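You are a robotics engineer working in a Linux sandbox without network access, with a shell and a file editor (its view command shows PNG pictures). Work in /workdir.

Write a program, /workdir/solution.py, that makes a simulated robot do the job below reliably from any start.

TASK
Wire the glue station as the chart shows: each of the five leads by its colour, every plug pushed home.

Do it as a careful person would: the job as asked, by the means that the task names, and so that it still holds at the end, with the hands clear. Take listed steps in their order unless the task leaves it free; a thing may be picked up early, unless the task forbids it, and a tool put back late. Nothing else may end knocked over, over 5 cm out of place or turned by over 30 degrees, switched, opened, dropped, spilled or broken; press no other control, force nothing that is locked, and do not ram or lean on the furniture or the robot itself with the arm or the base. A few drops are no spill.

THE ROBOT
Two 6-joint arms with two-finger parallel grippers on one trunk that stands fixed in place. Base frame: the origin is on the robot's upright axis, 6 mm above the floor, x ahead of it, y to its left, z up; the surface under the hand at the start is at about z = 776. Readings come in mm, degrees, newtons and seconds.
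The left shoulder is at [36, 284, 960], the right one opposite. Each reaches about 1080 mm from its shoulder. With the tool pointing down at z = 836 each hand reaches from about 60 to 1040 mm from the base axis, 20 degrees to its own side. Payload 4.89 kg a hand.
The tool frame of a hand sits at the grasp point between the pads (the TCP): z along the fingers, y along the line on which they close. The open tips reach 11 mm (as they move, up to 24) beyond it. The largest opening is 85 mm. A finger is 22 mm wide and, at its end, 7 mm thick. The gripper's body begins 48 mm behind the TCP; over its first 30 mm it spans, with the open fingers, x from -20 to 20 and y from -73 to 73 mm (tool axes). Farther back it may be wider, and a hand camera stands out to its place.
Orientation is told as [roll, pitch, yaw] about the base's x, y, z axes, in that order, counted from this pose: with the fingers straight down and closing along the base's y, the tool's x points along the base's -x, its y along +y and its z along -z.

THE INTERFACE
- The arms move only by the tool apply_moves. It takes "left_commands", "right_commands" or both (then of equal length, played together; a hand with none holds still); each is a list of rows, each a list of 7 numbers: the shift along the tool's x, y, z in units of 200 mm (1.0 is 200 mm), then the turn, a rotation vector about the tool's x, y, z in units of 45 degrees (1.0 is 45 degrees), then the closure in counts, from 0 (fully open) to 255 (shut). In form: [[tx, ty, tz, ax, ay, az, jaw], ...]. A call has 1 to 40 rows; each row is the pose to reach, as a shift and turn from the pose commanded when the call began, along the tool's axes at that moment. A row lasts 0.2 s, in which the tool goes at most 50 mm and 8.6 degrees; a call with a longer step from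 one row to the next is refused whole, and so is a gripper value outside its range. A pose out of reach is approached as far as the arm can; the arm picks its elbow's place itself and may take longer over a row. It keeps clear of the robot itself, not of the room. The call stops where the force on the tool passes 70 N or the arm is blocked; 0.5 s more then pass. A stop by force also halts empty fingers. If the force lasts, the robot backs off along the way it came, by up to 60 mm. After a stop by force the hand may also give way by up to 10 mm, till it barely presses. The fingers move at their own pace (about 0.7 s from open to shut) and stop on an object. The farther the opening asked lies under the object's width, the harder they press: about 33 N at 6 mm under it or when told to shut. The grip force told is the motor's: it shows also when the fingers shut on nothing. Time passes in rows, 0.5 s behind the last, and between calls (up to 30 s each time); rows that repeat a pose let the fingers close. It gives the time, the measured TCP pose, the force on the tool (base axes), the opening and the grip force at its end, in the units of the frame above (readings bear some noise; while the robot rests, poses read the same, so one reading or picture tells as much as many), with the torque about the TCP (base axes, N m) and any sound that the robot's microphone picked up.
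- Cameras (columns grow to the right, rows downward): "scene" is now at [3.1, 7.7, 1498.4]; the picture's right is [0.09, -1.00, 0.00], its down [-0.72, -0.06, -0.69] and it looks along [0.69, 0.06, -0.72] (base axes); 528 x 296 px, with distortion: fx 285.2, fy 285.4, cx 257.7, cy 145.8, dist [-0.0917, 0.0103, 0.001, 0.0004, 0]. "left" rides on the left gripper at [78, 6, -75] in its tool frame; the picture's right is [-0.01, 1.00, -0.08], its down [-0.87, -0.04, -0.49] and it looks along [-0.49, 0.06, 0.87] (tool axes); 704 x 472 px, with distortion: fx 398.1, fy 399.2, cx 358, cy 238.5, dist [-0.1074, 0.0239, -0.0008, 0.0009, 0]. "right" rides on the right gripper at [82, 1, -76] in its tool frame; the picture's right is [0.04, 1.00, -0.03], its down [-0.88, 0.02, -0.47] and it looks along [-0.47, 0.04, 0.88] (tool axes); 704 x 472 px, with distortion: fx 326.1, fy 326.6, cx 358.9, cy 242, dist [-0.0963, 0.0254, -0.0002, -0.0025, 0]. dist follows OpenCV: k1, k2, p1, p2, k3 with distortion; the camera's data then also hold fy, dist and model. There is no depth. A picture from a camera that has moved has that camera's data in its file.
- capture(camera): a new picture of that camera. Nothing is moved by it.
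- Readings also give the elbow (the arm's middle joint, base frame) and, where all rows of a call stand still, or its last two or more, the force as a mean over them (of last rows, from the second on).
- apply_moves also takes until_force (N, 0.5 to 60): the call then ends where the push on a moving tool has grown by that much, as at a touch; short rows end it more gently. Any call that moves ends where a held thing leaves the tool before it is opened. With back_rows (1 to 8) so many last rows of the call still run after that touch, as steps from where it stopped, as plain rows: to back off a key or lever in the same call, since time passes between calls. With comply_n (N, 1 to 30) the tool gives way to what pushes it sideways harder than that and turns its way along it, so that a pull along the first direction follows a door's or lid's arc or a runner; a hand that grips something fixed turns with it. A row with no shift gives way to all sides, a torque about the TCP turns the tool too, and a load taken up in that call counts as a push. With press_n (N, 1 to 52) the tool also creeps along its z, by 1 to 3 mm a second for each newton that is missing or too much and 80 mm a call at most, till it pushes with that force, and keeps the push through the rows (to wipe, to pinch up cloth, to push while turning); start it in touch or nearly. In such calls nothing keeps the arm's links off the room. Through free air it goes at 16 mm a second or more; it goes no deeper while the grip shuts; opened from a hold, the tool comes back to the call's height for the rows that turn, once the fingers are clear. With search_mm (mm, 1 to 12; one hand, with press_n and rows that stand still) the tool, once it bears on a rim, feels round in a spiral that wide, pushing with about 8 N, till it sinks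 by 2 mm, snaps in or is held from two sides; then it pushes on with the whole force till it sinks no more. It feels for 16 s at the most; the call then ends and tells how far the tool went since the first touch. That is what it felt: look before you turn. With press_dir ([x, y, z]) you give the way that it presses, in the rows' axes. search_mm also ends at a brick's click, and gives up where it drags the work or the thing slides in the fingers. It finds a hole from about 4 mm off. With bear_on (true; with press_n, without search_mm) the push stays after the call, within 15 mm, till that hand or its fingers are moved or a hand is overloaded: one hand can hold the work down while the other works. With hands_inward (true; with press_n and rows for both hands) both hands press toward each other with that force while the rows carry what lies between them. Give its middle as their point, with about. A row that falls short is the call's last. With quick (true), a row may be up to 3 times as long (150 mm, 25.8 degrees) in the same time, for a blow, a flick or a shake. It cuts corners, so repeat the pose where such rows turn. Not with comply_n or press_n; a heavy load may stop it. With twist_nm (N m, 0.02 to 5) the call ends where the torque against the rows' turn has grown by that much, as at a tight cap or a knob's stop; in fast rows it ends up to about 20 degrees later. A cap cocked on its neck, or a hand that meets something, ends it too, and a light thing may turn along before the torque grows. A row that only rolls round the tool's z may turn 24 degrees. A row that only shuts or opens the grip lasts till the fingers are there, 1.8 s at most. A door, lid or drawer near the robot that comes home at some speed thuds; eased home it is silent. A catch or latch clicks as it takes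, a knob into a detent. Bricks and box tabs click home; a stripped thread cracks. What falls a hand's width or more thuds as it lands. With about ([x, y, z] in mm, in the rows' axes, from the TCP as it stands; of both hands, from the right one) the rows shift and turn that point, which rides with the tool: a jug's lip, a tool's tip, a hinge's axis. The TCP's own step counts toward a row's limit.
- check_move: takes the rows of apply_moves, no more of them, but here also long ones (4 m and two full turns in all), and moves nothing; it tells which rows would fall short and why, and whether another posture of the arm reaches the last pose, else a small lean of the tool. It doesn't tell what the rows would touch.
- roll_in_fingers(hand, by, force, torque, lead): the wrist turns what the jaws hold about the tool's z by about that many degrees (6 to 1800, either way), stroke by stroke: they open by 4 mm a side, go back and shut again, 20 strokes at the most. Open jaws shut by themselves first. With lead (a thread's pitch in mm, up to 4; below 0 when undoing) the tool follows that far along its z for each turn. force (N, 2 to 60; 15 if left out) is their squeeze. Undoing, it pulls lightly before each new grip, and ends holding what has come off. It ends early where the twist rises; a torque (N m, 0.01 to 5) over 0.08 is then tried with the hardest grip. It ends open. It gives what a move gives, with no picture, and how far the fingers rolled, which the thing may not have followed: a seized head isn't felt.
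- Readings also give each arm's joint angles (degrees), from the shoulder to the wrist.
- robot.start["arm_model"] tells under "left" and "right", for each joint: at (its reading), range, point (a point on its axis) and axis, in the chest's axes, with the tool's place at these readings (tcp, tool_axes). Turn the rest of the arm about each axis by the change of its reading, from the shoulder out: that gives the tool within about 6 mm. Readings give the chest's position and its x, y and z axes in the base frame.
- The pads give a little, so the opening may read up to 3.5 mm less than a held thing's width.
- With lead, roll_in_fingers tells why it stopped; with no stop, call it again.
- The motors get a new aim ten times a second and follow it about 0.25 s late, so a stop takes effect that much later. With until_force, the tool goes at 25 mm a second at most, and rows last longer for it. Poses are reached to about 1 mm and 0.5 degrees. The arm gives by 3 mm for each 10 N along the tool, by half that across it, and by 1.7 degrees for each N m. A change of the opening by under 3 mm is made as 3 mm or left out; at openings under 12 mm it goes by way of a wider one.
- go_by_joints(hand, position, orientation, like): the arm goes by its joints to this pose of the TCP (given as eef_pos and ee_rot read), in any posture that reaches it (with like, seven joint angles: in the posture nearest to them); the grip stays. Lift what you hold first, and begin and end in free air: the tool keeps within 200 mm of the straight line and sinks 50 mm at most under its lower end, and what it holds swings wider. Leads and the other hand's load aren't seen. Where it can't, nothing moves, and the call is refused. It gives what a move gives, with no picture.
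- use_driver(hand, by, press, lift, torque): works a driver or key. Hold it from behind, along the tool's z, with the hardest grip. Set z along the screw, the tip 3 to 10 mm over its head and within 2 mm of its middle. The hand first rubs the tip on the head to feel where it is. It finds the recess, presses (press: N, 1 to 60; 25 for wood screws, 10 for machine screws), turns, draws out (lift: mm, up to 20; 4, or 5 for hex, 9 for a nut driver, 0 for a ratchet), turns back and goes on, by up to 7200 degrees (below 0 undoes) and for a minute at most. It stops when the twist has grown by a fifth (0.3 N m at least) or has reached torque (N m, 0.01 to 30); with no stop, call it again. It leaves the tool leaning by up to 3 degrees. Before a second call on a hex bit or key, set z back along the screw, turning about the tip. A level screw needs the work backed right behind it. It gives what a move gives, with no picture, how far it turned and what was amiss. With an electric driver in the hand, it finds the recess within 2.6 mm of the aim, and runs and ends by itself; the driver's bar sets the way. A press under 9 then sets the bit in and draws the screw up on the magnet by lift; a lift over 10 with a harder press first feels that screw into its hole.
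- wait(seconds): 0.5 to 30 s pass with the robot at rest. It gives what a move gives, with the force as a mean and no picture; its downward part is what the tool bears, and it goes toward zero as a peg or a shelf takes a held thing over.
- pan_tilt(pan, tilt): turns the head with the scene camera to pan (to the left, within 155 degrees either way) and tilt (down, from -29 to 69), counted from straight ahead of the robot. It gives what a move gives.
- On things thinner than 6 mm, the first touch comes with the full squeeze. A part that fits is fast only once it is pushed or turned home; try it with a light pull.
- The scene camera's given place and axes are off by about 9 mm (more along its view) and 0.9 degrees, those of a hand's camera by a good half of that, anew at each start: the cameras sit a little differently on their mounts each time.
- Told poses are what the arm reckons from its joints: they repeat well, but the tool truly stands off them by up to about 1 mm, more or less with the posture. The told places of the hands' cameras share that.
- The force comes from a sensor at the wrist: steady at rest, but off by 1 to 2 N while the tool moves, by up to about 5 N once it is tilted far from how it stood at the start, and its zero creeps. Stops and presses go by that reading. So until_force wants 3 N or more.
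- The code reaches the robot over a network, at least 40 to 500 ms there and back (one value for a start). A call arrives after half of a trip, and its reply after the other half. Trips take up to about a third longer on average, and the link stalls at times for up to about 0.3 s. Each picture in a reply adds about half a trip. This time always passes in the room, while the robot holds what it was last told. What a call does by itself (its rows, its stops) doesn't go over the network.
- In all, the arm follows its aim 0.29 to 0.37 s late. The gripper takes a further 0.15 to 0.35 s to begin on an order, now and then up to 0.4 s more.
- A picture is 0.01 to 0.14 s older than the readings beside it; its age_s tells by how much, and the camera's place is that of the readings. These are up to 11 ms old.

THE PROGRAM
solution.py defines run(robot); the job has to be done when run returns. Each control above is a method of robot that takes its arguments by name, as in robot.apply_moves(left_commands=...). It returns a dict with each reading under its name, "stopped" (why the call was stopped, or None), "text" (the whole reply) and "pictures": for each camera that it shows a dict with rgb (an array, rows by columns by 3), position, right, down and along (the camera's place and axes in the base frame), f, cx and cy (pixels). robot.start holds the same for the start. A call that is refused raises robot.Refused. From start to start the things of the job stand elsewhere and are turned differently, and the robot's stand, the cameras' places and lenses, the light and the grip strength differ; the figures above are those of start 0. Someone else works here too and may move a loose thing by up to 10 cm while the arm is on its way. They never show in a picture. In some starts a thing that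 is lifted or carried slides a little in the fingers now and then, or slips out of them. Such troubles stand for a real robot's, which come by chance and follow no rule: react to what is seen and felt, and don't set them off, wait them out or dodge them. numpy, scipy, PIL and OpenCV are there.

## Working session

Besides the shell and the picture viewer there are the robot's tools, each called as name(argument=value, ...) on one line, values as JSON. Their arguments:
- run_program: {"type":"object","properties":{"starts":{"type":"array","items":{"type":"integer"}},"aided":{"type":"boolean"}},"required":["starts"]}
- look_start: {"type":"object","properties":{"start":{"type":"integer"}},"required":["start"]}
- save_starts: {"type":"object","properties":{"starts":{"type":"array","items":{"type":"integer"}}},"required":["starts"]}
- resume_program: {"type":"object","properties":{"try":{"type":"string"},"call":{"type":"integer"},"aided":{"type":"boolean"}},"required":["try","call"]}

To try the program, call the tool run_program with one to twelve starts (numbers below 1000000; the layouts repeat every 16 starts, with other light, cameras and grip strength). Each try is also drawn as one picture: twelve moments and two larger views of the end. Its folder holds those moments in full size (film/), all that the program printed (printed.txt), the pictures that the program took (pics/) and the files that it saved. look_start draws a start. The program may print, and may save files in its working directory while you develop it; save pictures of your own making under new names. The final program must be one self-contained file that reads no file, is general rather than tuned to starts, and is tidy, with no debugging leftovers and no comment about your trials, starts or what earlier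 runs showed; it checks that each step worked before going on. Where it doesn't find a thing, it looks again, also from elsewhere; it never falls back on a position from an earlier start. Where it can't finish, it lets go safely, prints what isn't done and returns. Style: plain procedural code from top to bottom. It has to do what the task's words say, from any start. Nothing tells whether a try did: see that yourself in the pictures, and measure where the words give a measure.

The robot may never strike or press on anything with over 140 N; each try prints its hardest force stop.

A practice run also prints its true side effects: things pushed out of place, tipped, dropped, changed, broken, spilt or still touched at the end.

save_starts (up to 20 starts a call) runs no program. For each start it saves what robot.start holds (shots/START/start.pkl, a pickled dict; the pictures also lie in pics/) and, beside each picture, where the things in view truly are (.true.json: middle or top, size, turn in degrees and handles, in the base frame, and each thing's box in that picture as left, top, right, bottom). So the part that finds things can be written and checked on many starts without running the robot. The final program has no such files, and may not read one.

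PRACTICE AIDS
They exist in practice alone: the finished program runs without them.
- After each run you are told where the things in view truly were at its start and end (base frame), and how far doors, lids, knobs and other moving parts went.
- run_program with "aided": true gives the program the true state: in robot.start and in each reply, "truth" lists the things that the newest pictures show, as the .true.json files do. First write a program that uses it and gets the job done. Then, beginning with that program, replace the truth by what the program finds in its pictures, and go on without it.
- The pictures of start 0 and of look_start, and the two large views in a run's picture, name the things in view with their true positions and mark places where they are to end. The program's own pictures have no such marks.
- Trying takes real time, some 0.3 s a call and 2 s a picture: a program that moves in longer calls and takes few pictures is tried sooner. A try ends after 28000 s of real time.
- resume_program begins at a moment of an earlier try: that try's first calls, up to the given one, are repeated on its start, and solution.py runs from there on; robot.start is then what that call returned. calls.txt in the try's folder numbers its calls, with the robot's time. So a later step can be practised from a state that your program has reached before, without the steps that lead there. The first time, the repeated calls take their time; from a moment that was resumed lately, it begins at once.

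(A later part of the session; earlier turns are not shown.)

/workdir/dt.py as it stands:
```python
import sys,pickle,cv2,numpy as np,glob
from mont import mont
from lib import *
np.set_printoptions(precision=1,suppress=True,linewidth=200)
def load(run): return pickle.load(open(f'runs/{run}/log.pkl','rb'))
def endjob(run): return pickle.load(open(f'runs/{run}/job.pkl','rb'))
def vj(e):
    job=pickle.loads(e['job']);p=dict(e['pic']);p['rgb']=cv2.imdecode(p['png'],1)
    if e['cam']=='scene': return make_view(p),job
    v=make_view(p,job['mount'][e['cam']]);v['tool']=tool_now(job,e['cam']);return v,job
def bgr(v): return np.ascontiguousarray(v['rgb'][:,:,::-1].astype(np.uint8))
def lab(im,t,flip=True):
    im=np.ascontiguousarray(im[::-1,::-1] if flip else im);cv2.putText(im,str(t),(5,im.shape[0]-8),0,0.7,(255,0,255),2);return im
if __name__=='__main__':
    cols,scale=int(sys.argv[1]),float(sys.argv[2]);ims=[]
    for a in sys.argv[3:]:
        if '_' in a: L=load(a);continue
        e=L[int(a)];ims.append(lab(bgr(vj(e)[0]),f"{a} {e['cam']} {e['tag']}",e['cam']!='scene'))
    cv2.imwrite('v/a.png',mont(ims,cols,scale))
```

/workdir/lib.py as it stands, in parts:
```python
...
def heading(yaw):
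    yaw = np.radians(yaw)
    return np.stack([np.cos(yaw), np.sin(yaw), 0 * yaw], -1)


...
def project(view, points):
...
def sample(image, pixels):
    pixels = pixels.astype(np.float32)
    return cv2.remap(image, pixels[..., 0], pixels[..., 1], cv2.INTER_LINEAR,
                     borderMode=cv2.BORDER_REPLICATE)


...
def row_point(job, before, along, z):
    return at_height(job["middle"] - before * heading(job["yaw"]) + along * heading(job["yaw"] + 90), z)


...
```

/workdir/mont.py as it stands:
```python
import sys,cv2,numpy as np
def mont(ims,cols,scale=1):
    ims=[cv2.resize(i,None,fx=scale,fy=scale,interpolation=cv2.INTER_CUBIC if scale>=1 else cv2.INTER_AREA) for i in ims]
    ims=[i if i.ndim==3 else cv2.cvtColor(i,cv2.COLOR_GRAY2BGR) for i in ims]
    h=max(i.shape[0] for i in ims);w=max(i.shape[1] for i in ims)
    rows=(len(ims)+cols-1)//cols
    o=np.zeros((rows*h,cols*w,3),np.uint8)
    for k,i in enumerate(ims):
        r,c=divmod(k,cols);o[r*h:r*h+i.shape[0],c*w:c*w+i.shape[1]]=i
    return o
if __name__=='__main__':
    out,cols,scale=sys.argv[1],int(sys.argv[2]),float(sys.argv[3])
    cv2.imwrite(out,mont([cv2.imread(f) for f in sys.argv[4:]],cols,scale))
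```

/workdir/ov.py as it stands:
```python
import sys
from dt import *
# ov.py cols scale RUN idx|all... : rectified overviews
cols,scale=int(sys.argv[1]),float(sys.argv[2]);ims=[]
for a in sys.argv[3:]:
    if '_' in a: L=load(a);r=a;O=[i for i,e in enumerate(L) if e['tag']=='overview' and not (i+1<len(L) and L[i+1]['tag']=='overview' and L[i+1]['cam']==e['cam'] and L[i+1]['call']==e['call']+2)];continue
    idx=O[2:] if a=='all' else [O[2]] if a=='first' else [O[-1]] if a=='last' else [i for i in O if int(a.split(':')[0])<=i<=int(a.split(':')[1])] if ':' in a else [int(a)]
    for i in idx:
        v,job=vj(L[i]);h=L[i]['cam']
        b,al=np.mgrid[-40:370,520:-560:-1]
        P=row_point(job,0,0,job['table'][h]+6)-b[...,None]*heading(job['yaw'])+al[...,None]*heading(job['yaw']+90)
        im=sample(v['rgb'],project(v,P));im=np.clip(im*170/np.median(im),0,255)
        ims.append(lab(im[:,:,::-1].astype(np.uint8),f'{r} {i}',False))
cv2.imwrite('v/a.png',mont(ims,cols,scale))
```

run_program(starts=[32,33,34,36,37,38,39,40,44,45,46,47], aided=true)

```text
start 32: the program ran to its end; ended at 1131 s after 460 calls; force stops 0; side effects: none; picture: runs/024_start32/film.png
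truly, at the start (base frame, mm): black lead middle [600.0, 359.0, 779.0]; black plug middle [629.0, 215.0, 782.0], turned -17.0 degrees; black plug middle [692.0, 215.0, 782.0], turned 124.0 degrees; yellow lead middle [779.0, -284.0, 779.0]; yellow plug middle [750.0, -138.0, 782.0], turned 44.0 degrees; yellow plug middle [787.0, -118.0, 782.0], turned 26.0 degrees; red lead middle [604.0, 164.0, 779.0]; red plug middle [638.0, -10.0, 782.0], turned 3.0 degrees; red plug middle [700.0, 27.0, 782.0], turned -13.0 degrees; blue lead middle [613.0, -286.0, 779.0]; blue plug middle [613.0, -106.0, 782.0], turned -165.0 degrees; blue plug middle [644.0, -133.0, 782.0], turned -63.0 degrees; green lead middle [522.0, -126.0, 779.0]; green plug middle [497.0, 34.0, 782.0], turned 123.0 degrees; green plug middle [535.0, 31.0, 782.0], turned -17.0 degrees
truly, at the end (base frame, mm): black lead middle [695.0, 210.0, 791.0]; black plug middle [811.0, 39.0, 816.0], turned 99.0 degrees; black plug middle [835.0, 379.0, 816.0], turned -169.0 degrees; yellow lead middle [730.0, 229.0, 806.0]; yellow plug middle [817.0, 83.0, 817.0], turned 87.0 degrees; yellow plug middle [826.0, 221.0, 816.0], turned -93.0 degrees; red lead middle [684.0, -212.0, 797.0]; red plug middle [804.0, -222.0, 816.0], turned -111.0 degrees; red plug middle [813.0, -95.0, 816.0], turned 118.0 degrees; blue lead middle [665.0, -165.0, 791.0]; blue plug middle [819.0, -6.0, 816.0], turned 58.0 degrees; blue plug middle [796.0, -344.0, 816.0], turned 30.0 degrees; green lead middle [677.0, -249.0, 793.0]; green plug middle [805.0, -50.0, 816.0], turned 0.0 degrees; green plug middle [777.0, -464.0, 816.0], turned -12.0 degrees
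truly, parts that move: bench cleaner bottle trigger turns from 0 (shut) to 20 (open) degrees: -0 at the start, -0 to -0 on the way, -0 at the end

start 33: the program ran to its end; ended at 1278 s after 589 calls; force stops 0; side effects: none; picture: runs/024_start33/film.png
truly, at the start (base frame, mm): black lead middle [617.0, 129.0, 700.0]; black plug middle [654.0, -13.0, 704.0], turned 147.0 degrees; black plug middle [670.0, 3.0, 704.0], turned 140.0 degrees; yellow lead middle [793.0, -161.0, 700.0]; yellow plug middle [762.0, -25.0, 704.0], turned -140.0 degrees; yellow plug middle [774.0, -13.0, 704.0], turned 162.0 degrees; red lead middle [619.0, 249.0, 701.0]; red plug middle [715.0, 145.0, 704.0], turned -166.0 degrees; red plug middle [736.0, 139.0, 704.0], turned -50.0 degrees; blue lead middle [628.0, -244.0, 702.0]; blue plug middle [662.0, -121.0, 704.0], turned -20.0 degrees; blue plug middle [705.0, -94.0, 704.0], turned -3.0 degrees; green lead middle [714.0, -344.0, 700.0]; green plug middle [611.0, -269.0, 704.0], turned 0.0 degrees; green plug middle [652.0, -227.0, 704.0], turned -173.0 degrees
truly, at the end (base frame, mm): black lead middle [699.0, 195.0, 715.0]; black plug middle [827.0, 54.0, 737.0], turned 127.0 degrees; yellow lead middle [683.0, 168.0, 713.0]; yellow plug middle [820.0, 213.0, 737.0], turned -32.0 degrees; yellow plug middle [826.0, 97.0, 737.0], turned -68.0 degrees; red lead middle [697.0, -126.0, 715.0]; red plug middle [850.0, -181.0, 737.0], turned 83.0 degrees; red plug middle [844.0, -75.0, 737.0], turned -144.0 degrees; blue lead middle [715.0, -142.0, 714.0]; blue plug middle [838.0, 11.0, 737.0], turned -42.0 degrees; blue plug middle [856.0, -289.0, 737.0], turned -52.0 degrees; green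 lead middle [752.0, -219.0, 718.0]; green plug middle [830.0, -32.0, 737.0], turned -80.0 degrees; green plug middle [852.0, -398.0, 737.0], turned -32.0 degrees
truly, parts that move: bench cleaner bottle trigger turns from 0 (shut) to 20 (open) degrees: -0 at the start, -0 to -0 on the way, -0 at the end

start 34: the program ran to its end; ended at 1265 s after 627 calls; force stops 0; side effects: none; picture: runs/024_start34/film.png
truly, at the start (base frame, mm): black lead middle [580.0, 206.0, 706.0]; black plug middle [547.0, 70.0, 710.0], turned -133.0 degrees; black plug middle [659.0, 66.0, 710.0], turned -34.0 degrees; yellow lead middle [748.0, -393.0, 707.0]; yellow plug middle [727.0, -258.0, 710.0], turned 50.0 degrees; yellow plug middle [762.0, -241.0, 710.0], turned 26.0 degrees; red lead middle [723.0, 15.0, 706.0]; red plug middle [704.0, -139.0, 710.0], turned 165.0 degrees; red plug middle [769.0, -137.0, 710.0], turned -63.0 degrees; blue lead middle [692.0, -299.0, 706.0]; blue plug middle [639.0, -149.0, 710.0], turned -97.0 degrees; blue plug middle [676.0, -140.0, 710.0], turned -68.0 degrees; green lead middle [482.0, -480.0, 706.0]; green plug middle [470.0, -334.0, 710.0], turned -45.0 degrees; green plug middle [554.0, -345.0, 710.0], turned 168.0 degrees
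truly, at the end (base frame, mm): black lead middle [677.0, 43.0, 720.0]; black plug middle [779.0, -122.0, 742.0], turned 171.0 degrees; black plug middle [812.0, 182.0, 742.0], turned -138.0 degrees; yellow lead middle [683.0, 22.0, 739.0]; yellow plug middle [786.0, -81.0, 742.0], turned -96.0 degrees; yellow plug middle [799.0, 39.0, 742.0], turned 99.0 degrees; red lead middle [624.0, -287.0, 723.0]; red plug middle [765.0, -360.0, 742.0], turned -41.0 degrees; red plug middle [777.0, -249.0, 742.0], turned -54.0 degrees; blue lead middle [701.0, -330.0, 728.0]; blue plug middle [786.0, -165.0, 742.0], turned 51.0 degrees; blue plug middle [753.0, -469.0, 742.0], turned 77.0 degrees; green lead middle [647.0, -381.0, 722.0]; green plug middle [771.0, -206.0, 742.0], turned 55.0 degrees; green plug middle [731.0, -577.0, 742.0], turned 3.0 degrees

start 36: the program ran to its end; ended at 970 s after 449 calls; force stops 0; side effects: none; picture: runs/024_start36/film.png
truly, at the start (base frame, mm): black lead middle [541.0, 352.0, 793.0]; black plug middle [592.0, 187.0, 799.0], turned -123.0 degrees; black plug middle [605.0, 246.0, 799.0], turned 164.0 degrees; yellow lead middle [827.0, -53.0, 795.0]; yellow plug middle [822.0, 83.0, 799.0], turned -146.0 degrees; yellow plug middle [858.0, 106.0, 799.0], turned 41.0 degrees; red lead middle [682.0, 346.0, 795.0]; red plug middle [755.0, 167.0, 799.0], turned 164.0 degrees; red plug middle [793.0, 237.0, 799.0], turned -84.0 degrees; blue lead middle [697.0, -180.0, 796.0]; blue plug middle [687.0, -5.0, 799.0], turned -2.0 degrees; blue plug middle [730.0, -8.0, 799.0], turned -1.0 degrees; green lead middle [646.0, -167.0, 797.0]; green plug middle [540.0, -49.0, 799.0], turned -158.0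 degrees; green plug middle [578.0, -20.0, 799.0], turned 50.0 degrees
truly, at the end (base frame, mm): black lead middle [739.0, 309.0, 809.0]; black plug middle [870.0, 138.0, 834.0], turned -98.0 degrees; black plug middle [871.0, 482.0, 834.0], turned -165.0 degrees; yellow lead middle [723.0, 282.0, 814.0]; yellow plug middle [872.0, 183.0, 834.0], turned 7.0 degrees; yellow plug middle [872.0, 322.0, 834.0], turned -73.0 degrees; red lead middle [731.0, -91.0, 814.0]; red plug middle [878.0, -127.0, 834.0], turned -54.0 degrees; red plug middle [880.0, 1.0, 834.0], turned 107.0 degrees; blue lead middle [741.0, -72.0, 811.0]; blue plug middle [880.0, 92.0, 834.0], turned 50.0 degrees; blue plug middle [878.0, -250.0, 834.0], turned -43.0 degrees; green lead middle [787.0, -175.0, 809.0]; green plug middle [869.0, 47.0, 834.0], turned 90.0 degrees

start 37: the program ran to its end; ended at 1248 s after 511 calls; force stops 0; side effects: none; picture: runs/024_start37/film.png
truly, at the start (base frame, mm): black lead middle [614.0, 148.0, 708.0]; black plug middle [515.0, 77.0, 711.0], turned -178.0 degrees; black plug middle [571.0, -12.0, 711.0], turned 80.0 degrees; yellow lead middle [753.0, -286.0, 706.0]; yellow plug middle [736.0, -120.0, 711.0], turned -130.0 degrees; yellow plug middle [730.0, -205.0, 711.0], turned -115.0 degrees; red lead middle [700.0, 175.0, 707.0]; red plug middle [658.0, 38.0, 711.0], turned -139.0 degrees; red plug middle [779.0, 20.0, 711.0], turned -128.0 degrees; blue lead middle [646.0, -256.0, 707.0]; blue plug middle [590.0, -94.0, 711.0], turned -154.0 degrees; blue plug middle [699.0, -105.0, 711.0], turned 2.0 degrees; green lead middle [565.0, -299.0, 707.0]; green plug middle [520.0, -186.0, 711.0], turned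 -36.0 degrees; green plug middle [545.0, -145.0, 711.0], turned 43.0 degrees
truly, at the end (base frame, mm): black lead middle [679.0, 236.0, 732.0]; black plug middle [778.0, 76.0, 745.0], turned 27.0 degrees; black plug middle [754.0, 381.0, 746.0], turned 87.0 degrees; yellow lead middle [647.0, 206.0, 726.0]; yellow plug middle [777.0, 122.0, 746.0], turned -86.0 degrees; yellow plug middle [768.0, 237.0, 746.0], turned 109.0 degrees; red lead middle [651.0, -101.0, 722.0]; red plug middle [808.0, -166.0, 746.0], turned 120.0 degrees; red plug middle [800.0, -60.0, 746.0], turned -86.0 degrees; blue lead middle [673.0, -133.0, 721.0]; blue plug middle [793.0, 31.0, 746.0], turned 59.0 degrees; blue plug middle [817.0, -277.0, 746.0], turned 74.0 degrees; green lead middle [693.0, -210.0, 722.0]; green plug middle [786.0, -16.0, 745.0], turned 11.0 degrees; green plug middle [815.0, -388.0, 745.0], turned 48.0 degrees
truly, parts that move: bench cleaner bottle trigger turns from 0 (shut) to 20 (open) degrees: -0 at the start, -0 to -0 on the way, -0 at the end

start 38: the program ran to its end; ended at 1128 s after 501 calls; force stops 0; side effects: none; picture: runs/024_start38/film.png
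truly, at the start (base frame, mm): black lead middle [513.0, 198.0, 717.0]; black plug middle [526.0, 45.0, 721.0], turned -127.0 degrees; black plug middle [630.0, 105.0, 721.0], turned -10.0 degrees; yellow lead middle [749.0, -139.0, 718.0]; yellow plug middle [750.0, 23.0, 721.0], turned -68.0 degrees; yellow plug middle [763.0, -26.0, 721.0], turned 17.0 degrees; red lead middle [707.0, 228.0, 719.0]; red plug middle [670.0, 59.0, 721.0], turned -139.0 degrees; red plug middle [729.0, 142.0, 721.0], turned 66.0 degrees; blue lead middle [644.0, -118.0, 717.0]; blue plug middle [507.0, -9.0, 721.0], turned -89.0 degrees; blue plug middle [635.0, -26.0, 721.0], turned -86.0 degrees; green lead middle [639.0, -288.0, 720.0]; green plug middle [574.0, -201.0, 721.0], turned -7.0 degrees; green plug middle [538.0, -164.0, 722.0], turned -47.0 degrees; bench cleaner bottle trigger middle [960.0, 430.0, 887.0], turned to -0.0 degrees (shut 0.0, open 20.0)
truly, at the end (base frame, mm): black lead middle [639.0, 207.0, 732.0]; black plug middle [774.0, 72.0, 755.0], turned -134.0 degrees; black plug middle [741.0, 375.0, 755.0], turned 112.0 degrees; yellow lead middle [647.0, 195.0, 739.0]; yellow plug middle [771.0, 117.0, 756.0], turned -141.0 degrees; yellow plug middle [759.0, 232.0, 755.0], turned -68.0 degrees; red lead middle [656.0, -109.0, 731.0]; red plug middle [812.0, -167.0, 755.0], turned -85.0 degrees; red plug middle [800.0, -62.0, 755.0], turned 115.0 degrees; blue lead middle [690.0, -153.0, 731.0]; blue plug middle [790.0, 28.0, 755.0], turned 70.0 degrees; blue plug middle [823.0, -277.0, 756.0], turned 169.0 degrees; green lead middle [725.0, -211.0, 745.0]; green plug middle [825.0, -388.0, 755.0], turned 35.0 degrees; green plug middle [785.0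, -18.0, 755.0], turned 56.0 degrees
truly, parts that move: bench cleaner bottle trigger turns from 0 (shut) to 20 (open) degrees: -0 at the start, -0 to -0 on the way, -0 at the end

start 39: the program ran to its end; ended at 4158 s after 1739 calls; force stops 0; side effects: station yellow lead b was dropped, not set down; picture: runs/024_start39/film.png
truly, at the start (base frame, mm): black lead middle [687.0, 181.0, 704.0]; black plug middle [578.0, 98.0, 707.0], turned 169.0 degrees; black plug middle [597.0, 61.0, 706.0], turned -149.0 degrees; yellow lead middle [714.0, -370.0, 705.0]; yellow plug middle [773.0, -232.0, 707.0], turned -118.0 degrees; yellow plug middle [807.0, -250.0, 707.0], turned -122.0 degrees; red lead middle [655.0, 92.0, 704.0]; red plug middle [733.0, -46.0, 706.0], turned -140.0 degrees; red plug middle [764.0, -23.0, 706.0], turned -147.0 degrees; blue lead middle [711.0, -219.0, 703.0]; blue plug middle [624.0, -85.0, 706.0], turned -149.0 degrees; blue plug middle [659.0, -68.0, 706.0], turned -152.0 degrees; green lead middle [626.0, -400.0, 704.0]; green plug middle [549.0, -273.0, 706.0], turned 80.0 degrees; green plug middle [584.0, -258.0, 706.0], turned 15.0 degrees
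truly, at the end (base frame, mm): black lead middle [746.0, 66.0, 714.0]; black plug middle [827.0, -49.0, 737.0], turned -92.0 degrees; black plug middle [833.0, 260.0, 737.0], turned -81.0 degrees; yellow lead middle [724.0, -40.0, 719.0]; yellow plug middle [832.0, 117.0, 737.0], turned 91.0 degrees; yellow plug middle [784.0, -143.0, 707.0], turned -83.0 degrees; red lead middle [744.0, -157.0, 731.0]; red plug middle [833.0, -285.0, 737.0], turned 89.0 degrees; red plug middle [836.0, -169.0, 737.0], turned 115.0 degrees; blue lead middle [756.0, -228.0, 722.0]; blue plug middle [837.0, -89.0, 737.0], turned 89.0 degrees; blue plug middle [831.0, -395.0, 737.0], turned 88.0 degrees; green lead middle [759.0, -288.0, 714.0]; green plug middle [818.0, -504.0, 737.0], turned 83.0 degrees; green plug middle [825.0, -129.0, 736.0], turned 86.0 degrees
Not done: the yellow lead is not plugged into COUNT.

start 40: the program ran to its end; ended at 1247 s after 477 calls; force stops 0; side effects: none; picture: runs/024_start40/film.png
truly, at the start (base frame, mm): black lead middle [595.0, 122.0, 795.0]; black plug middle [573.0, -42.0, 799.0], turned -140.0 degrees; black plug middle [663.0, -35.0, 799.0], turned -126.0 degrees; yellow lead middle [801.0, -308.0, 826.0]; yellow plug middle [725.0, -170.0, 799.0], turned 32.0 degrees; yellow plug middle [763.0, -150.0, 799.0], turned 51.0 degrees; red lead middle [740.0, 143.0, 795.0]; red plug middle [715.0, -39.0, 799.0], turned -145.0 degrees; red plug middle [774.0, -16.0, 799.0], turned 143.0 degrees; blue lead middle [680.0, -276.0, 795.0]; blue plug middle [618.0, -108.0, 799.0], turned -60.0 degrees; blue plug middle [659.0, -98.0, 799.0], turned -27.0 degrees; green lead middle [562.0, -293.0,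 795.0]; green plug middle [530.0, -135.0, 799.0], turned 46.0 degrees; green plug middle [571.0, -129.0, 799.0], turned -174.0 degrees; bench cleaner bottle middle [1043.0, -531.0, 913.0], turned -170.0 degrees
truly, at the end (base frame, mm): black lead middle [656.0, 190.0, 808.0]; black plug middle [800.0, 18.0, 835.0], turned -128.0 degrees; black plug middle [781.0, 362.0, 835.0], turned -172.0 degrees; yellow lead middle [643.0, 170.0, 812.0]; yellow plug middle [792.0, 202.0, 835.0], turned 93.0 degrees; yellow plug middle [800.0, 65.0, 835.0], turned 94.0 degrees; red lead middle [696.0, -247.0, 814.0]; red plug middle [819.0, -122.0, 835.0], turned 104.0 degrees; red plug middle [826.0, -247.0, 835.0], turned -147.0 degrees; blue lead middle [685.0, -208.0, 811.0]; blue plug middle [814.0, -28.0, 835.0], turned 61.0 degrees; blue plug middle [833.0, -370.0, 835.0], turned 46.0 degrees; green lead middle [699.0, -290.0, 809.0]; green plug middle [805.0, -76.0, 835.0], turned 66.0 degrees; green plug middle [828.0, -494.0, 835.0], turned 49.0 degrees

start 44: the program ran to its end; ended at 1069 s after 454 calls; force stops 0; side effects: none; picture: runs/024_start44/film.png
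truly, at the start (base frame, mm): black lead middle [678.0, 225.0, 768.0]; black plug middle [577.0, 93.0, 767.0], turned 162.0 degrees; black plug middle [620.0, 108.0, 767.0], turned -66.0 degrees; yellow lead middle [729.0, -260.0, 763.0]; yellow plug middle [789.0, -94.0, 767.0], turned 122.0 degrees; yellow plug middle [831.0, -175.0, 767.0], turned -160.0 degrees; red lead middle [717.0, 295.0, 766.0]; red plug middle [773.0, 134.0, 767.0], turned -43.0 degrees; red plug middle [809.0, 155.0, 767.0], turned 25.0 degrees; blue lead middle [663.0, -138.0, 764.0]; blue plug middle [715.0, 23.0, 767.0], turned -26.0 degrees; blue plug middle [752.0, 6.0, 767.0], turned -24.0 degrees; green lead middle [589.0, -243.0, 765.0]; green plug middle [582.0, -66.0, 767.0], turned 6.0 degrees; green plug middle [588.0, -117.0, 767.0], turned 5.0 degrees
truly, at the end (base frame, mm): black lead middle [729.0, 201.0, 780.0]; black plug middle [826.0, 26.0, 801.0], turned 138.0 degrees; black plug middle [816.0, 358.0, 801.0], turned 83.0 degrees; yellow lead middle [684.0, 180.0, 776.0]; yellow plug middle [823.0, 203.0, 801.0], turned -51.0 degrees; yellow plug middle [826.0, 71.0, 801.0], turned 37.0 degrees; red lead middle [695.0, -201.0, 783.0]; red plug middle [840.0, -109.0, 801.0], turned 14.0 degrees; red plug middle [844.0, -231.0, 802.0], turned 140.0 degrees; blue lead middle [711.0, -214.0, 775.0]; blue plug middle [837.0, -19.0, 801.0], turned -75.0 degrees; blue plug middle [847.0, -350.0, 801.0], turned -79.0 degrees; green lead middle [725.0, -274.0, 778.0]; green plug middle [828.0, -64.0, 801.0], turned -75.0 degrees; green plug middle [840.0, -469.0, 801.0], turned -88.0 degrees
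truly, parts that move: bench cleaner bottle trigger turns from 0 (shut) to 20 (open) degrees: -0 at the start, -0 to -0 on the way, -0 at the end

start 45: the program ran to its end; ended at 1286 s after 570 calls; force stops 0; side effects: none; picture: runs/024_start45/film.png
truly, at the start (base frame, mm): black lead middle [599.0, 281.0, 769.0]; black plug middle [584.0, 120.0, 773.0], turned -65.0 degrees; black plug middle [714.0, 142.0, 773.0], turned -173.0 degrees; yellow lead middle [807.0, -272.0, 770.0]; yellow plug middle [714.0, -192.0, 773.0], turned -95.0 degrees; yellow plug middle [752.0, -107.0, 773.0], turned -138.0 degrees; red lead middle [784.0, 310.0, 769.0]; red plug middle [796.0, 156.0, 773.0], turned 160.0 degrees; red plug middle [816.0, 149.0, 773.0], turned -44.0 degrees; blue lead middle [649.0, -186.0, 770.0]; blue plug middle [620.0, -15.0, 773.0], turned -176.0 degrees; blue plug middle [662.0, -14.0, 773.0], turned -89.0 degrees; green lead middle [598.0, -314.0, 769.0]; green plug middle [587.0, -152.0, 773.0], turned 98.0 degrees; green plug middle [642.0, -157.0, 773.0], turned 65.0 degrees
truly, at the end (base frame, mm): black lead middle [733.0, 214.0, 782.0]; black plug middle [856.0, 46.0, 805.0], turned -170.0 degrees; yellow lead middle [720.0, 190.0, 786.0]; yellow plug middle [861.0, 89.0, 806.0], turned -93.0 degrees; yellow plug middle [868.0, 226.0, 806.0], turned -78.0 degrees; red lead middle [710.0, -118.0, 782.0]; red plug middle [861.0, -84.0, 806.0], turned 100.0 degrees; red plug middle [854.0, -211.0, 806.0], turned 88.0 degrees; blue lead middle [744.0, -204.0, 787.0]; blue plug middle [865.0, 2.0, 805.0], turned -9.0 degrees; blue plug middle [847.0, -330.0, 806.0], turned -136.0 degrees; green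 lead middle [728.0, -239.0, 781.0]; green plug middle [851.0, -40.0, 805.0], turned -11.0 degrees; green plug middle [831.0, -449.0, 805.0], turned -47.0 degrees

start 46: the program ran to its end; ended at 1276 s after 524 calls; force stops 0; side effects: none; picture: runs/024_start46/film.png
truly, at the start (base frame, mm): black lead middle [550.0, 153.0, 773.0]; black plug middle [539.0, -15.0, 777.0], turned 12.0 degrees; black plug middle [613.0, 18.0, 777.0], turned -27.0 degrees; yellow lead middle [728.0, -309.0, 774.0]; yellow plug middle [699.0, -164.0, 777.0], turned -163.0 degrees; yellow plug middle [780.0, -143.0, 777.0], turned 164.0 degrees; red lead middle [654.0, 328.0, 773.0]; red plug middle [735.0, 148.0, 777.0], turned 102.0 degrees; red plug middle [753.0, 233.0, 777.0], turned 0.0 degrees; blue lead middle [687.0, -145.0, 774.0]; blue plug middle [666.0, 15.0, 777.0], turned -31.0 degrees; blue plug middle [768.0, -1.0, 777.0], turned -53.0 degrees; green lead middle [656.0, -285.0, 776.0]; green plug middle [595.0, -119.0, 777.0], turned 26.0 degrees; green plug middle [621.0, -153.0, 777.0], turned -12.0 degrees
truly, at the end (base frame, mm): black lead middle [685.0, 193.0, 784.0]; black plug middle [822.0, 27.0, 809.0], turned 157.0 degrees; black plug middle [798.0, 367.0, 810.0], turned -86.0 degrees; yellow lead middle [669.0, 129.0, 786.0]; yellow plug middle [821.0, 70.0, 809.0], turned -85.0 degrees; yellow plug middle [812.0, 210.0, 809.0], turned -47.0 degrees; red lead middle [737.0, -230.0, 793.0]; red plug middle [841.0, -101.0, 809.0], turned -98.0 degrees; red plug middle [849.0, -230.0, 810.0], turned 93.0 degrees; blue lead middle [761.0, -226.0, 788.0]; blue plug middle [834.0, -15.0, 809.0], turned 66.0 degrees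; green lead middle [729.0, -274.0, 785.0]; green plug middle [827.0, -59.0, 809.0], turned 19.0 degrees; green plug middle [857.0, -471.0, 809.0], turned 26.0 degrees

start 47: the program ran to its end; ended at 1222 s after 589 calls; force stops 0; side effects: none; picture: runs/024_start47/film.png
truly, at the start (base frame, mm): black lead middle [534.0, 187.0, 787.0]; black plug middle [636.0, 40.0, 791.0], turned 161.0 degrees; black plug middle [651.0, 96.0, 791.0], turned 34.0 degrees; yellow lead middle [673.0, -297.0, 787.0]; yellow plug middle [714.0, -147.0, 791.0], turned -157.0 degrees; yellow plug middle [758.0, -158.0, 791.0], turned 146.0 degrees; red lead middle [707.0, 217.0, 787.0]; red plug middle [713.0, 82.0, 791.0], turned -155.0 degrees; red plug middle [798.0, 54.0, 791.0], turned -31.0 degrees; blue lead middle [501.0, -304.0, 788.0]; blue plug middle [588.0, -147.0, 791.0], turned -33.0 degrees; blue plug middle [619.0, -177.0, 791.0], turned -52.0 degrees; green lead middle [405.0, -409.0, 774.0]; green plug middle [472.0, -259.0, 791.0], turned -41.0 degrees; green plug middle [509.0, -285.0, 791.0], turned -32.0 degrees
truly, at the end (base frame, mm): black lead middle [661.0, 129.0, 800.0]; black plug middle [784.0, -41.0, 825.0], turned 114.0 degrees; black plug middle [805.0, 304.0, 824.0], turned 176.0 degrees; yellow lead middle [651.0, 103.0, 800.0]; yellow plug middle [798.0, 144.0, 825.0], turned 118.0 degrees; yellow plug middle [788.0, 3.0, 825.0], turned 86.0 degrees; red lead middle [639.0, -223.0, 802.0]; red plug middle [786.0, -175.0, 825.0], turned 128.0 degrees; red plug middle [778.0, -305.0, 825.0], turned -92.0 degrees; blue lead middle [634.0, -248.0, 800.0]; blue plug middle [792.0, -86.0, 825.0], turned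 76.0 degrees; blue plug middle [769.0, -428.0, 825.0], turned -12.0 degrees; green lead middle [649.0, -332.0, 800.0]; green plug middle [778.0, -130.0, 825.0], turned 38.0 degrees; green plug middle [750.0, -549.0, 824.0], turned -94.0 degrees
truly, parts that move: bench cleaner bottle trigger turns from 0 (shut) to 20 (open) degrees: -0 at the start, -0 to -0 on the way, -0 at the end
```

```bash
cd /workdir && python summ.py 024 | cut -c1-1300
```

```text
024_start32 1131/1596 33r.yel b|36r.yel b|39l.yel p7/0 wd toy |46l.yel wd|51r.blu wd turn|+++|79l.red wd VALV|86r.red wd glue|+++vvvvvvvvvv 
024_start33 1278/1768 33r.yel rake7:11 b-MISS|36r.yel rake5:4 b|39r.yel rake3:0 w toy |46l.yel rake5:0 w|++|65r.gre wd curi|+|79l.red p5/0 rake4:-0 wd B VALV|86l.red wd glue|93l.bla rake4:-0 w powe|++vvvvvvvvvv 
024_start34 1265/1896 33r.yel rake5:0 c292(0.8)|35r.yel w B toy |42l.yel p17/0 w|47l.red w|50l.red c112(2.4)|53r.blu wd B turn|60r.blu w B TABL|67r.gre w B curi|74r.gre w B LAMP|81r.red w B~ VALV|88r.red w B glue|95l.bla w B powe|102l.bla w B POWE|109r.yel w B COUN|vvvvvvvvvv 
024_start36 970/1471 35l.yel b(14.4)|38l.yel b|+|48l.yel b(14.0)|+++++++++vvvvvvvvvv 
024_start37 1248/1727 33r.yel b|36r.yel wd toy |43l.yel w|48l.red c64(0.7)|51r.blu w B turn|+|64r.gre w B curi|71r.gre w B LAMP|78l.red w B VALV|++++vvvvvvvvvv 
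024_start38 1128/1678 33r.yel c208(2.3)|36r.yel rake3:0 w toy |42l.yel w|47r.blu bd(14.0)|++|64r.gre p5/0 rake3:2 w curi|+|78l.red p3/0 w VALV|85l.red p4/0 rake4:0 w glue|+++vvvvvvvvvv 
024_start39 4158/8183 33r.yel b|+|42l.yel bd|45l.blu rake5:4 c220(0.0)|47l.blu rake5:3 c100(3.5)|50r.blu rake2:3 bd|53r.blu b|56r.blu b !carry:snag#260|59l.yel b|62r.blu rake7:11 bd-MISS|65r.blu b|68r.blu p9/0 b|73r.blu p-6/9 w x2 turn|81r.blu b|+|91r.yel w !carry:snag#469 !carry:snag#470|94r.gre rake5:3 w B LAMP|+|108r.yel c292(2.9) !carry:snag#573|111l.red wd VALV|118r.red rake6:3 wd x6 glue-FAIL|+|136r.bla b|++|153r.yel rake2:0 c328(3.2) !carry:snag#852|156r.yel rake2:-0 c244(2.9) !carry:snag#874|163r.yel rake2:2 c328(1.7) !carry:snag#904 !carry:snag#905|165r.yel UNSEEN|172r.yel c268(3.2) !carry:snag#934|174r.yel c256(3.2) !carry:snag#949 !carry:snag#950|176r.yel c232(2.9) !carry:snag#963|182r.yel c220(2.3) !carry:snag#988 !carry:snag#989|188r.yel c232(2.9) !carry:snag#1012|194r.yel rake5:4 c148(3.2) !carry:snag#1059|197r.yel c280(3.2) !carry:snag#1076|200l.yel rake5:4 c232(2.9) !carry:snag#1112|204r.yel rake7:7 bd-MISS|207l.yel UNSEEN|216l.yel c172(3.2) !carry:snag#1198|218r.yel rake5:8 c40-MISS|221r.yel c76(3.2) !carry:snag#1247 !carry:snag#1248|224l.yel rake5:4 c52(5.5) !carry:snag#1284|227r.yel rake5:11 c64-MISS|230r.yel rake5:13 c40-MISS|233r.yel c160(2.9) !carry:snag#1362|235r.yel c184(3.2) !carry:snag#1377|237r.yel rake5:7 c100-MISS|240r.yel c52(5.5) !carry:snag#1425|24
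024_start40 1247/1771 33r.yel b|36r.yel b|+|45l.yel rake2:-0 w|49l.red b|++++|80l.red wd VALV|87r.red p6/0 wd glue|++|108l.yel w(14.0) COUN|vvvvvvvvvv 
024_start44 1069/1668 33l.red c88(3.2)|36r.yel c136(3.2)|+|44l.yel w|++|63r.gre wd(14.0) curi|+++|91l.bla wd powe|++vvvvvvvvvv 
024_start45 1286/1808 33r.yel b|+|43l.yel w|48r.blu w B turn|++|69r.gre w B LAMP|76l.red rake2:3 b|79l.red b|82l.red bd|+|92l.red w B glue|+|106l.bla w B POWE|+vvvvvvvvvv 
024_start46 1276/1818 33l.red w|+|43r.yel w|46l.yel p6/0 w !thud#154|51r.blu rake3:0 w B turn|+|65r.gre wd curi|+|79l.red w B VALV|86r.red bd|89r.red p6/0 w glue|+++vvvvvvvvvv 
024_start47 1222/1865 33r.yel c124(3.2)|36r.yel w B toy |43l.yel p13/0 w|48r.blu w B turn|55r.blu w B TABL|62r.gre wd curi|69r.gre w B LAMP|76l.red w B VALV|83l.red c100(2.9)|86r.red w B glue|+|100l.bla w B POWE|107l.yel w B~ COUN|vvvvvvvvvv 
```

```bash
cd /workdir && python ov.py 3 0.5 024_start39 33 36 42 45 47 50 53 56 59 62 65 68 73 81 91 94 108 111 153 last; grep -n "lay_down (\|swing_over (" runs/024_start39/trace.txt | head -12 | cut -c1-200
```

```text
100:lay_down (right, (([ 657.4 -292.6  727.4], 88.96, 30), ([ 798.1 -257.5  726.9], 37.33, 30))) -> ([ 657.4 -292.6  727.4], 88.96, 30)
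162:swing_over (left, ([635.5 369.1 724.9], 108.96, 0), [800.5 117.3 738. ], 470.00) -> True
168:lay_down (left, (([635.5 369.1 724.9], 108.96, 0), ([ 672.  -194.4  724.8], -174.03, 0))) -> ([635.5 369.1 724.9], 108.96, 0)
211:lay_down (left, (([ 531.1 -363.8  724.9], 58.96, 0), ([699.  209.5 724.8], -93.94, 0))) -> ([ 531.1 -363.8  724.9], 58.96, 0)
257:lay_down (left, (([ 673.3 -245.9  724.9], 88.96, 0), ([685.3  93.4 724.8], -105.57, 0))) -> ([ 673.3 -245.9  724.9], 88.96, 0)
296:lay_down (right, (([ 678.8 -277.5  725.2], 28.96, 0), ([ 650.7 -147.6  725.1], 119.99, 0))) -> ([ 678.8 -277.5  725.2], 28.96, 0)
322:lay_down (right, (([ 657.1 -310.6  725.2], 103.96, 0), ([ 721.3 -212.2  725.1], 132.02, 0))) -> ([ 657.1 -310.6  725.2], 103.96, 0)
349:lay_down (right, (([ 670.5 -400.8  725.2], 58.96, 0), ([ 703.3 -292.   725.1], 155.77, 0))) -> ([ 703.3 -292.   725.1], 155.77, 0)
376:lay_down (left, (([ 660.9 -100.6  724.9], 73.96, 0), ([ 740.1 -170.6  724.8], 20.06, 0))) -> ([ 660.9 -100.6  724.9], 73.96, 0)
459:lay_down (right, (([ 693.3 -339.4  725.2], 13.96, 0), ([ 709.3 -265.9  725.1], 166.81, 0))) -> ([ 693.3 -339.4  725.2], 13.96, 0)
491:lay_down (right, (([ 669.9 -430.8  725.2], -1.04, 0), ([ 677.2 -320.1  725.1], 66.17, 0))) -> ([ 669.9 -430.8  725.2], -1.04, 0)
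571:lay_down (right, (([ 685.5 -401.1  725.2], -91.04, 0), ([ 728.  -397.7  725.1], -18.11, 0))) -> ([ 685.5 -401.1  725.2], -91.04, 0)
```

View /workdir/v/a.png

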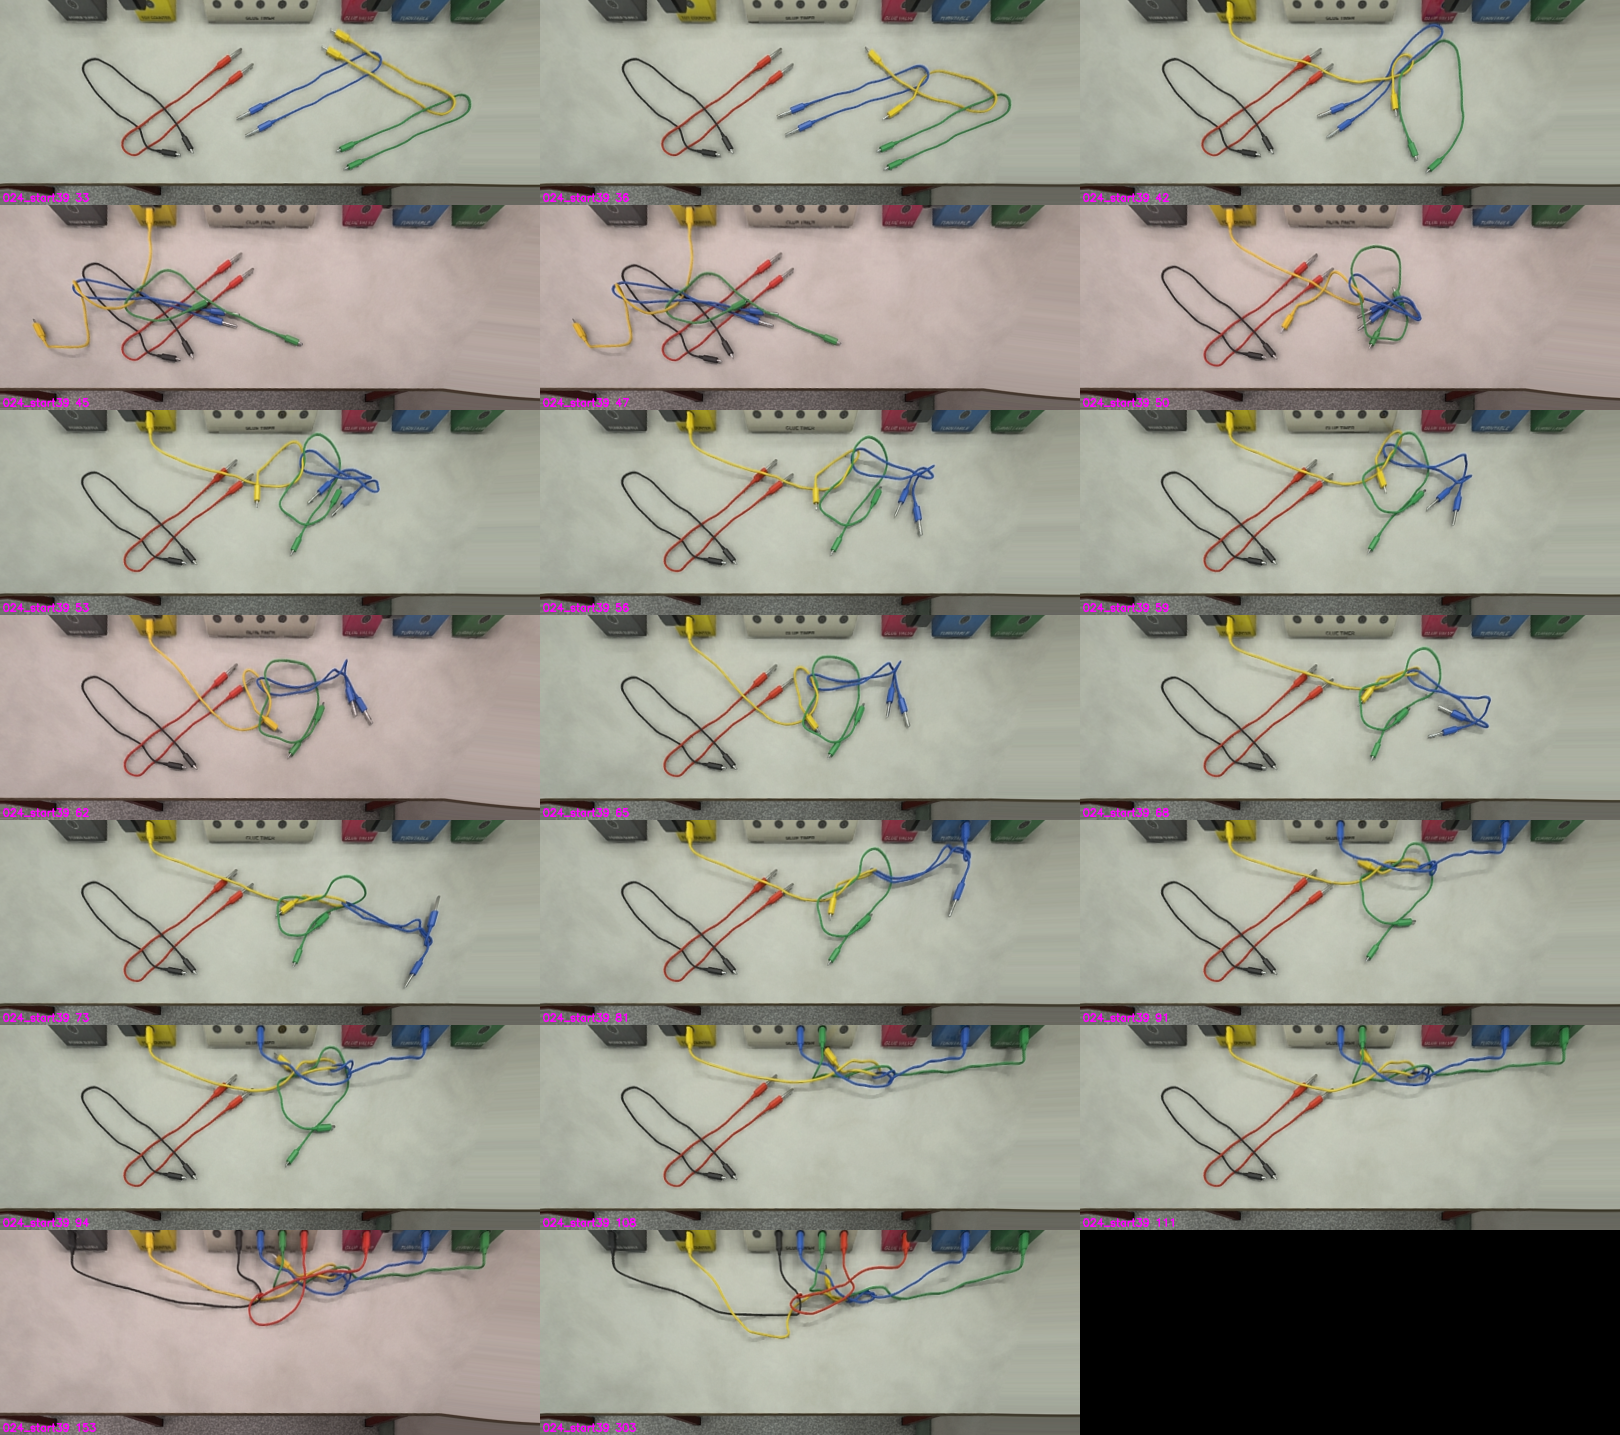

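```bash
cd /workdir && cat > zm.py <<'E'
import sys
from dt import *
# zm.py cols k b0 b1 a0 a1 RUN idx.. : zoomed rectified crops
cols,k,b0,b1,a0,a1=map(float,sys.argv[1:7]);ims=[]
for a in sys.argv[7:]:
    if '_' in a: L=load(a);r=a;continue
    i=int(a);v,job=vj(L[i]);h=L[i]['cam']
    b,al=np.mgrid[b0:b1:1/k,a0:a1:-1/k]
    P=row_point(job,0,0,job['table'][h]+6)-b[...,None]*heading(job['yaw'])+al[...,None]*heading(job['yaw']+90)
    im=sample(v['rgb'],project(v,P));im=np.clip(im*170/np.median(im),0,255)
    ims.append(lab(im[:,:,::-1].astype(np.uint8),f'{i}',False))
cv2.imwrite('v/a.png',mont(ims,int(cols),1))
E
python zm.py 2 2 0 260 -20 -420 024_start39 34 37 42 43
```

```text
(no output)
```

View /workdir/v/a.png

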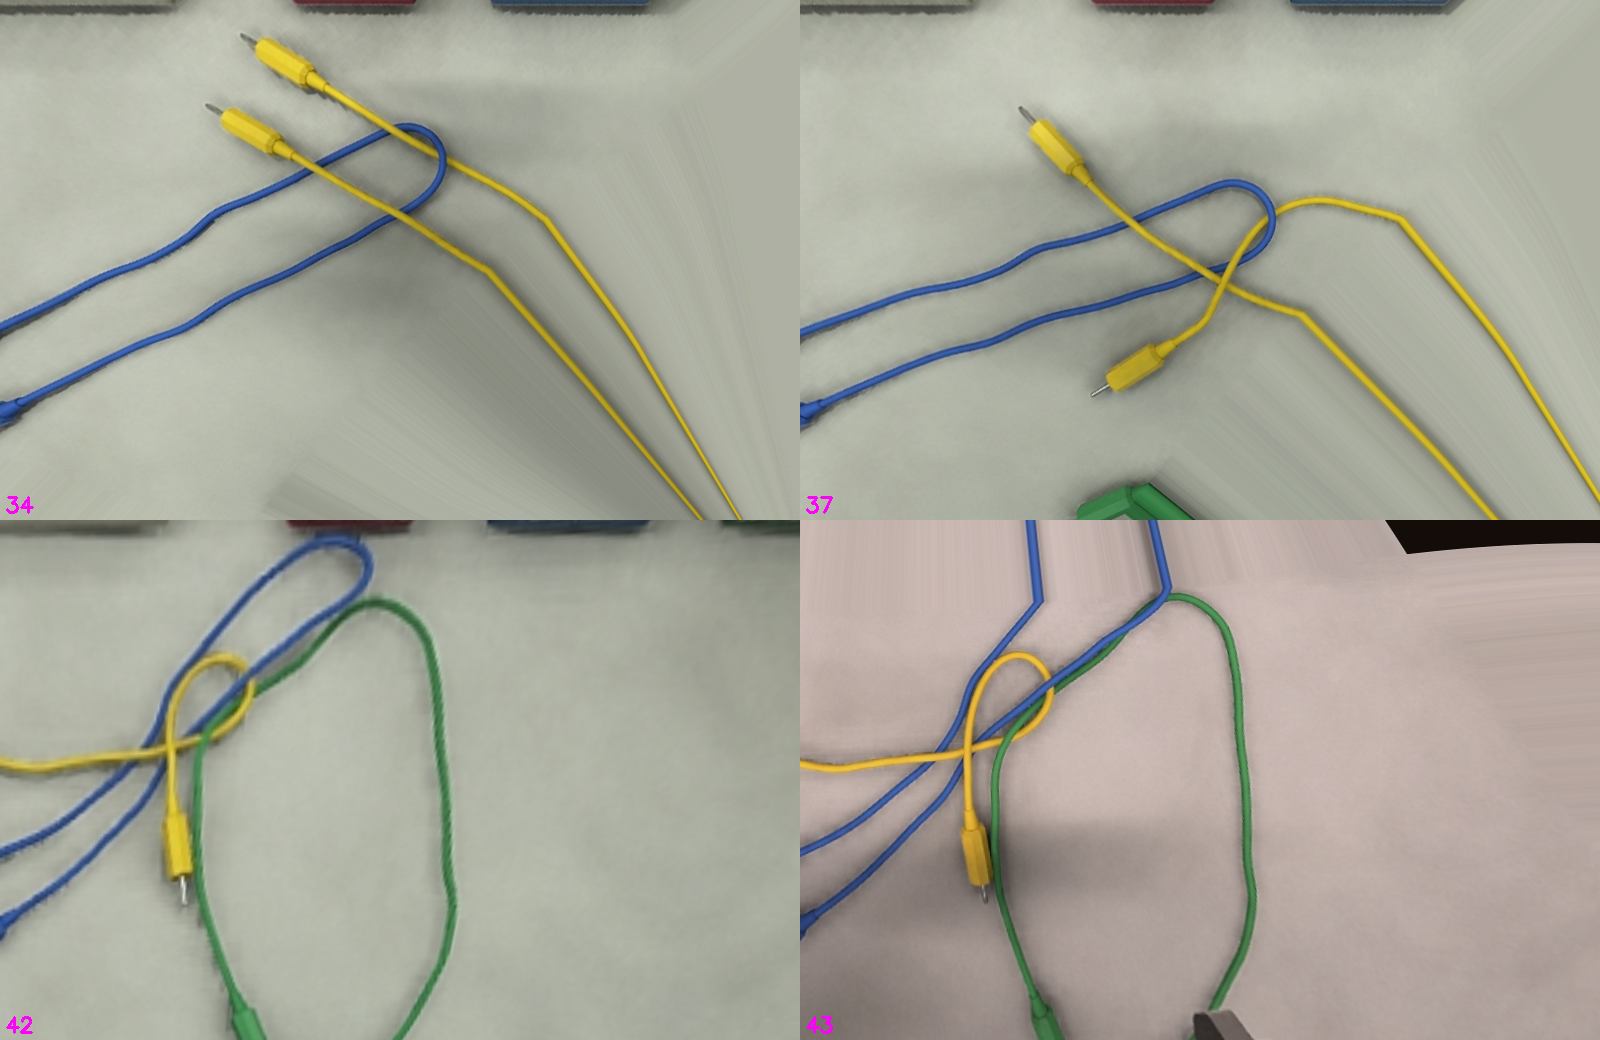

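```bash
cd /workdir && grep -B5 -A6 "thud" runs/024_start46/trace.txt | cut -c1-210; echo; grep -c thud runs/024_start39/trace.txt; grep -h "left the tool" runs/02[24]*/trace.txt runs/018*/trace.txt | cut -c1-170; grep -E "#(469|470|471|472|904|905|906) " runs/024_start39/trace.txt | cut -c1-150; python ov.py 3 0.5 024_start46 43 46 51 024_start34 33 35 42 47 50 53 024_start37 43 48 51 024_start47 76 83 86
```

```text
reach_down (left) -> -0.02
  #151 t=331/420 nudge left n=1 [695.9, -16.6, 798.0] [-0.1, -24.1, 51.6] F [0.5, -0.4, 0.6] op 19.2 g0  
  #152 t=333/422 nudge left n=3 [696.0, -16.6, 797.8] [-0.1, -24.1, 51.6] F [0.6, -0.2, 1.1] op 12.5 g24  
  #153 t=335/424 nudge left n=3 [696.0, -16.6, 797.8] [-0.1, -24.1, 51.6] F [0.5, 0.1, 0.7] op 12.5 g52  
take (left) -> 27.56
  #154 t=370/521 swing_over left n=40 [553.9, 445.3, 1147.5] [-0.1, -24.3, 113.8] F [1.4, -1.4, -0.2] op 12.5 g52 HEARD thud 
swing_over (left, ([553.3 445.6 797.2], 114.02, 24.21), [778.3 207.4 809.6], 470.00) -> True
  #155 t=386/560 carry left n=18 [553.2, 445.9, 815.8] [-0.2, -24.3, 114.2] F [0.6, -0.8, 0.0] op 12.5 g52  
  #156 t=388/565 lay_down left n=6 [553.1, 445.5, 798.7] [-0.1, -24.3, 114.3] F [0.2, -1.0, 0.5] op 12.5 g52  
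  #157 t=390/569 nudge left n=3 [553.0, 445.5, 798.7] [-0.1, -24.3, 114.3] F [0.1, -1.4, 0.3] op 20.8 g0  
  #158 t=393/572 nudge left n=4 [564.8, 421.1, 858.1] [-0.1, -24.3, 114.3] F [0.3, -0.4, -0.1] op 20.8 g0  
  #159 t=396/574 nudge left n=3 [564.8, 421.1, 858.0] [-0.1, -24.3, 114.3] F [0.2, -0.7, 0.0] op 85.3 g0  

0
  #598 t=1310/2219 take right n=2 [629.1, -175.5, 734.1] [-0.4, -25.8, 61.0] F [3.8, 2.0, 0.4] op 11.7 g27  stopped in row 1 (right hand): the held thing left the tool; t
  #469 t=1148/2388 carry right n=13 [771.6, -143.8, 789.8] [0.2, -30.0, 58.3] F [2.0, 3.1, -3.7] op 12.5 g22  stopped in row 4 (right hand): the force
  #470 t=1150/2395 carry right n=9 [768.6, -141.7, 791.2] [-0.4, -30.7, 58.6] F [2.1, 2.8, -4.0] op 12.5 g22  stopped in row 2 (right hand): the force
  #471 t=1152/2405 nudge right n=3 [768.3, -143.6, 793.4] [0.1, -30.3, 58.3] F [-1.1, -0.9, -0.3] op 21.5 g0  
  #472 t=1156/2407 nudge right n=4 [750.7, -171.8, 849.0] [0.1, -30.3, 58.3] F [-0.7, -0.9, -0.4] op 21.5 g0  
  #904 t=2172/4389 carry right n=32 [739.7, -50.5, 793.2] [-0.2, -0.5, 66.1] F [1.8, 3.9, -0.8] op 1.7 g22  stopped in row 5 (right hand): the force o
  #905 t=2175/4402 carry right n=40 [741.7, -44.7, 792.0] [-0.6, -0.5, 132.0] F [2.6, 4.6, -0.7] op 1.7 g21  stopped in row 13 (right hand): the force
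  #906 t=2178/4412 nudge right n=3 [741.3, -47.7, 792.5] [0.2, -0.3, 132.2] F [0.2, -0.5, 0.3] op 21.5 g0  
```

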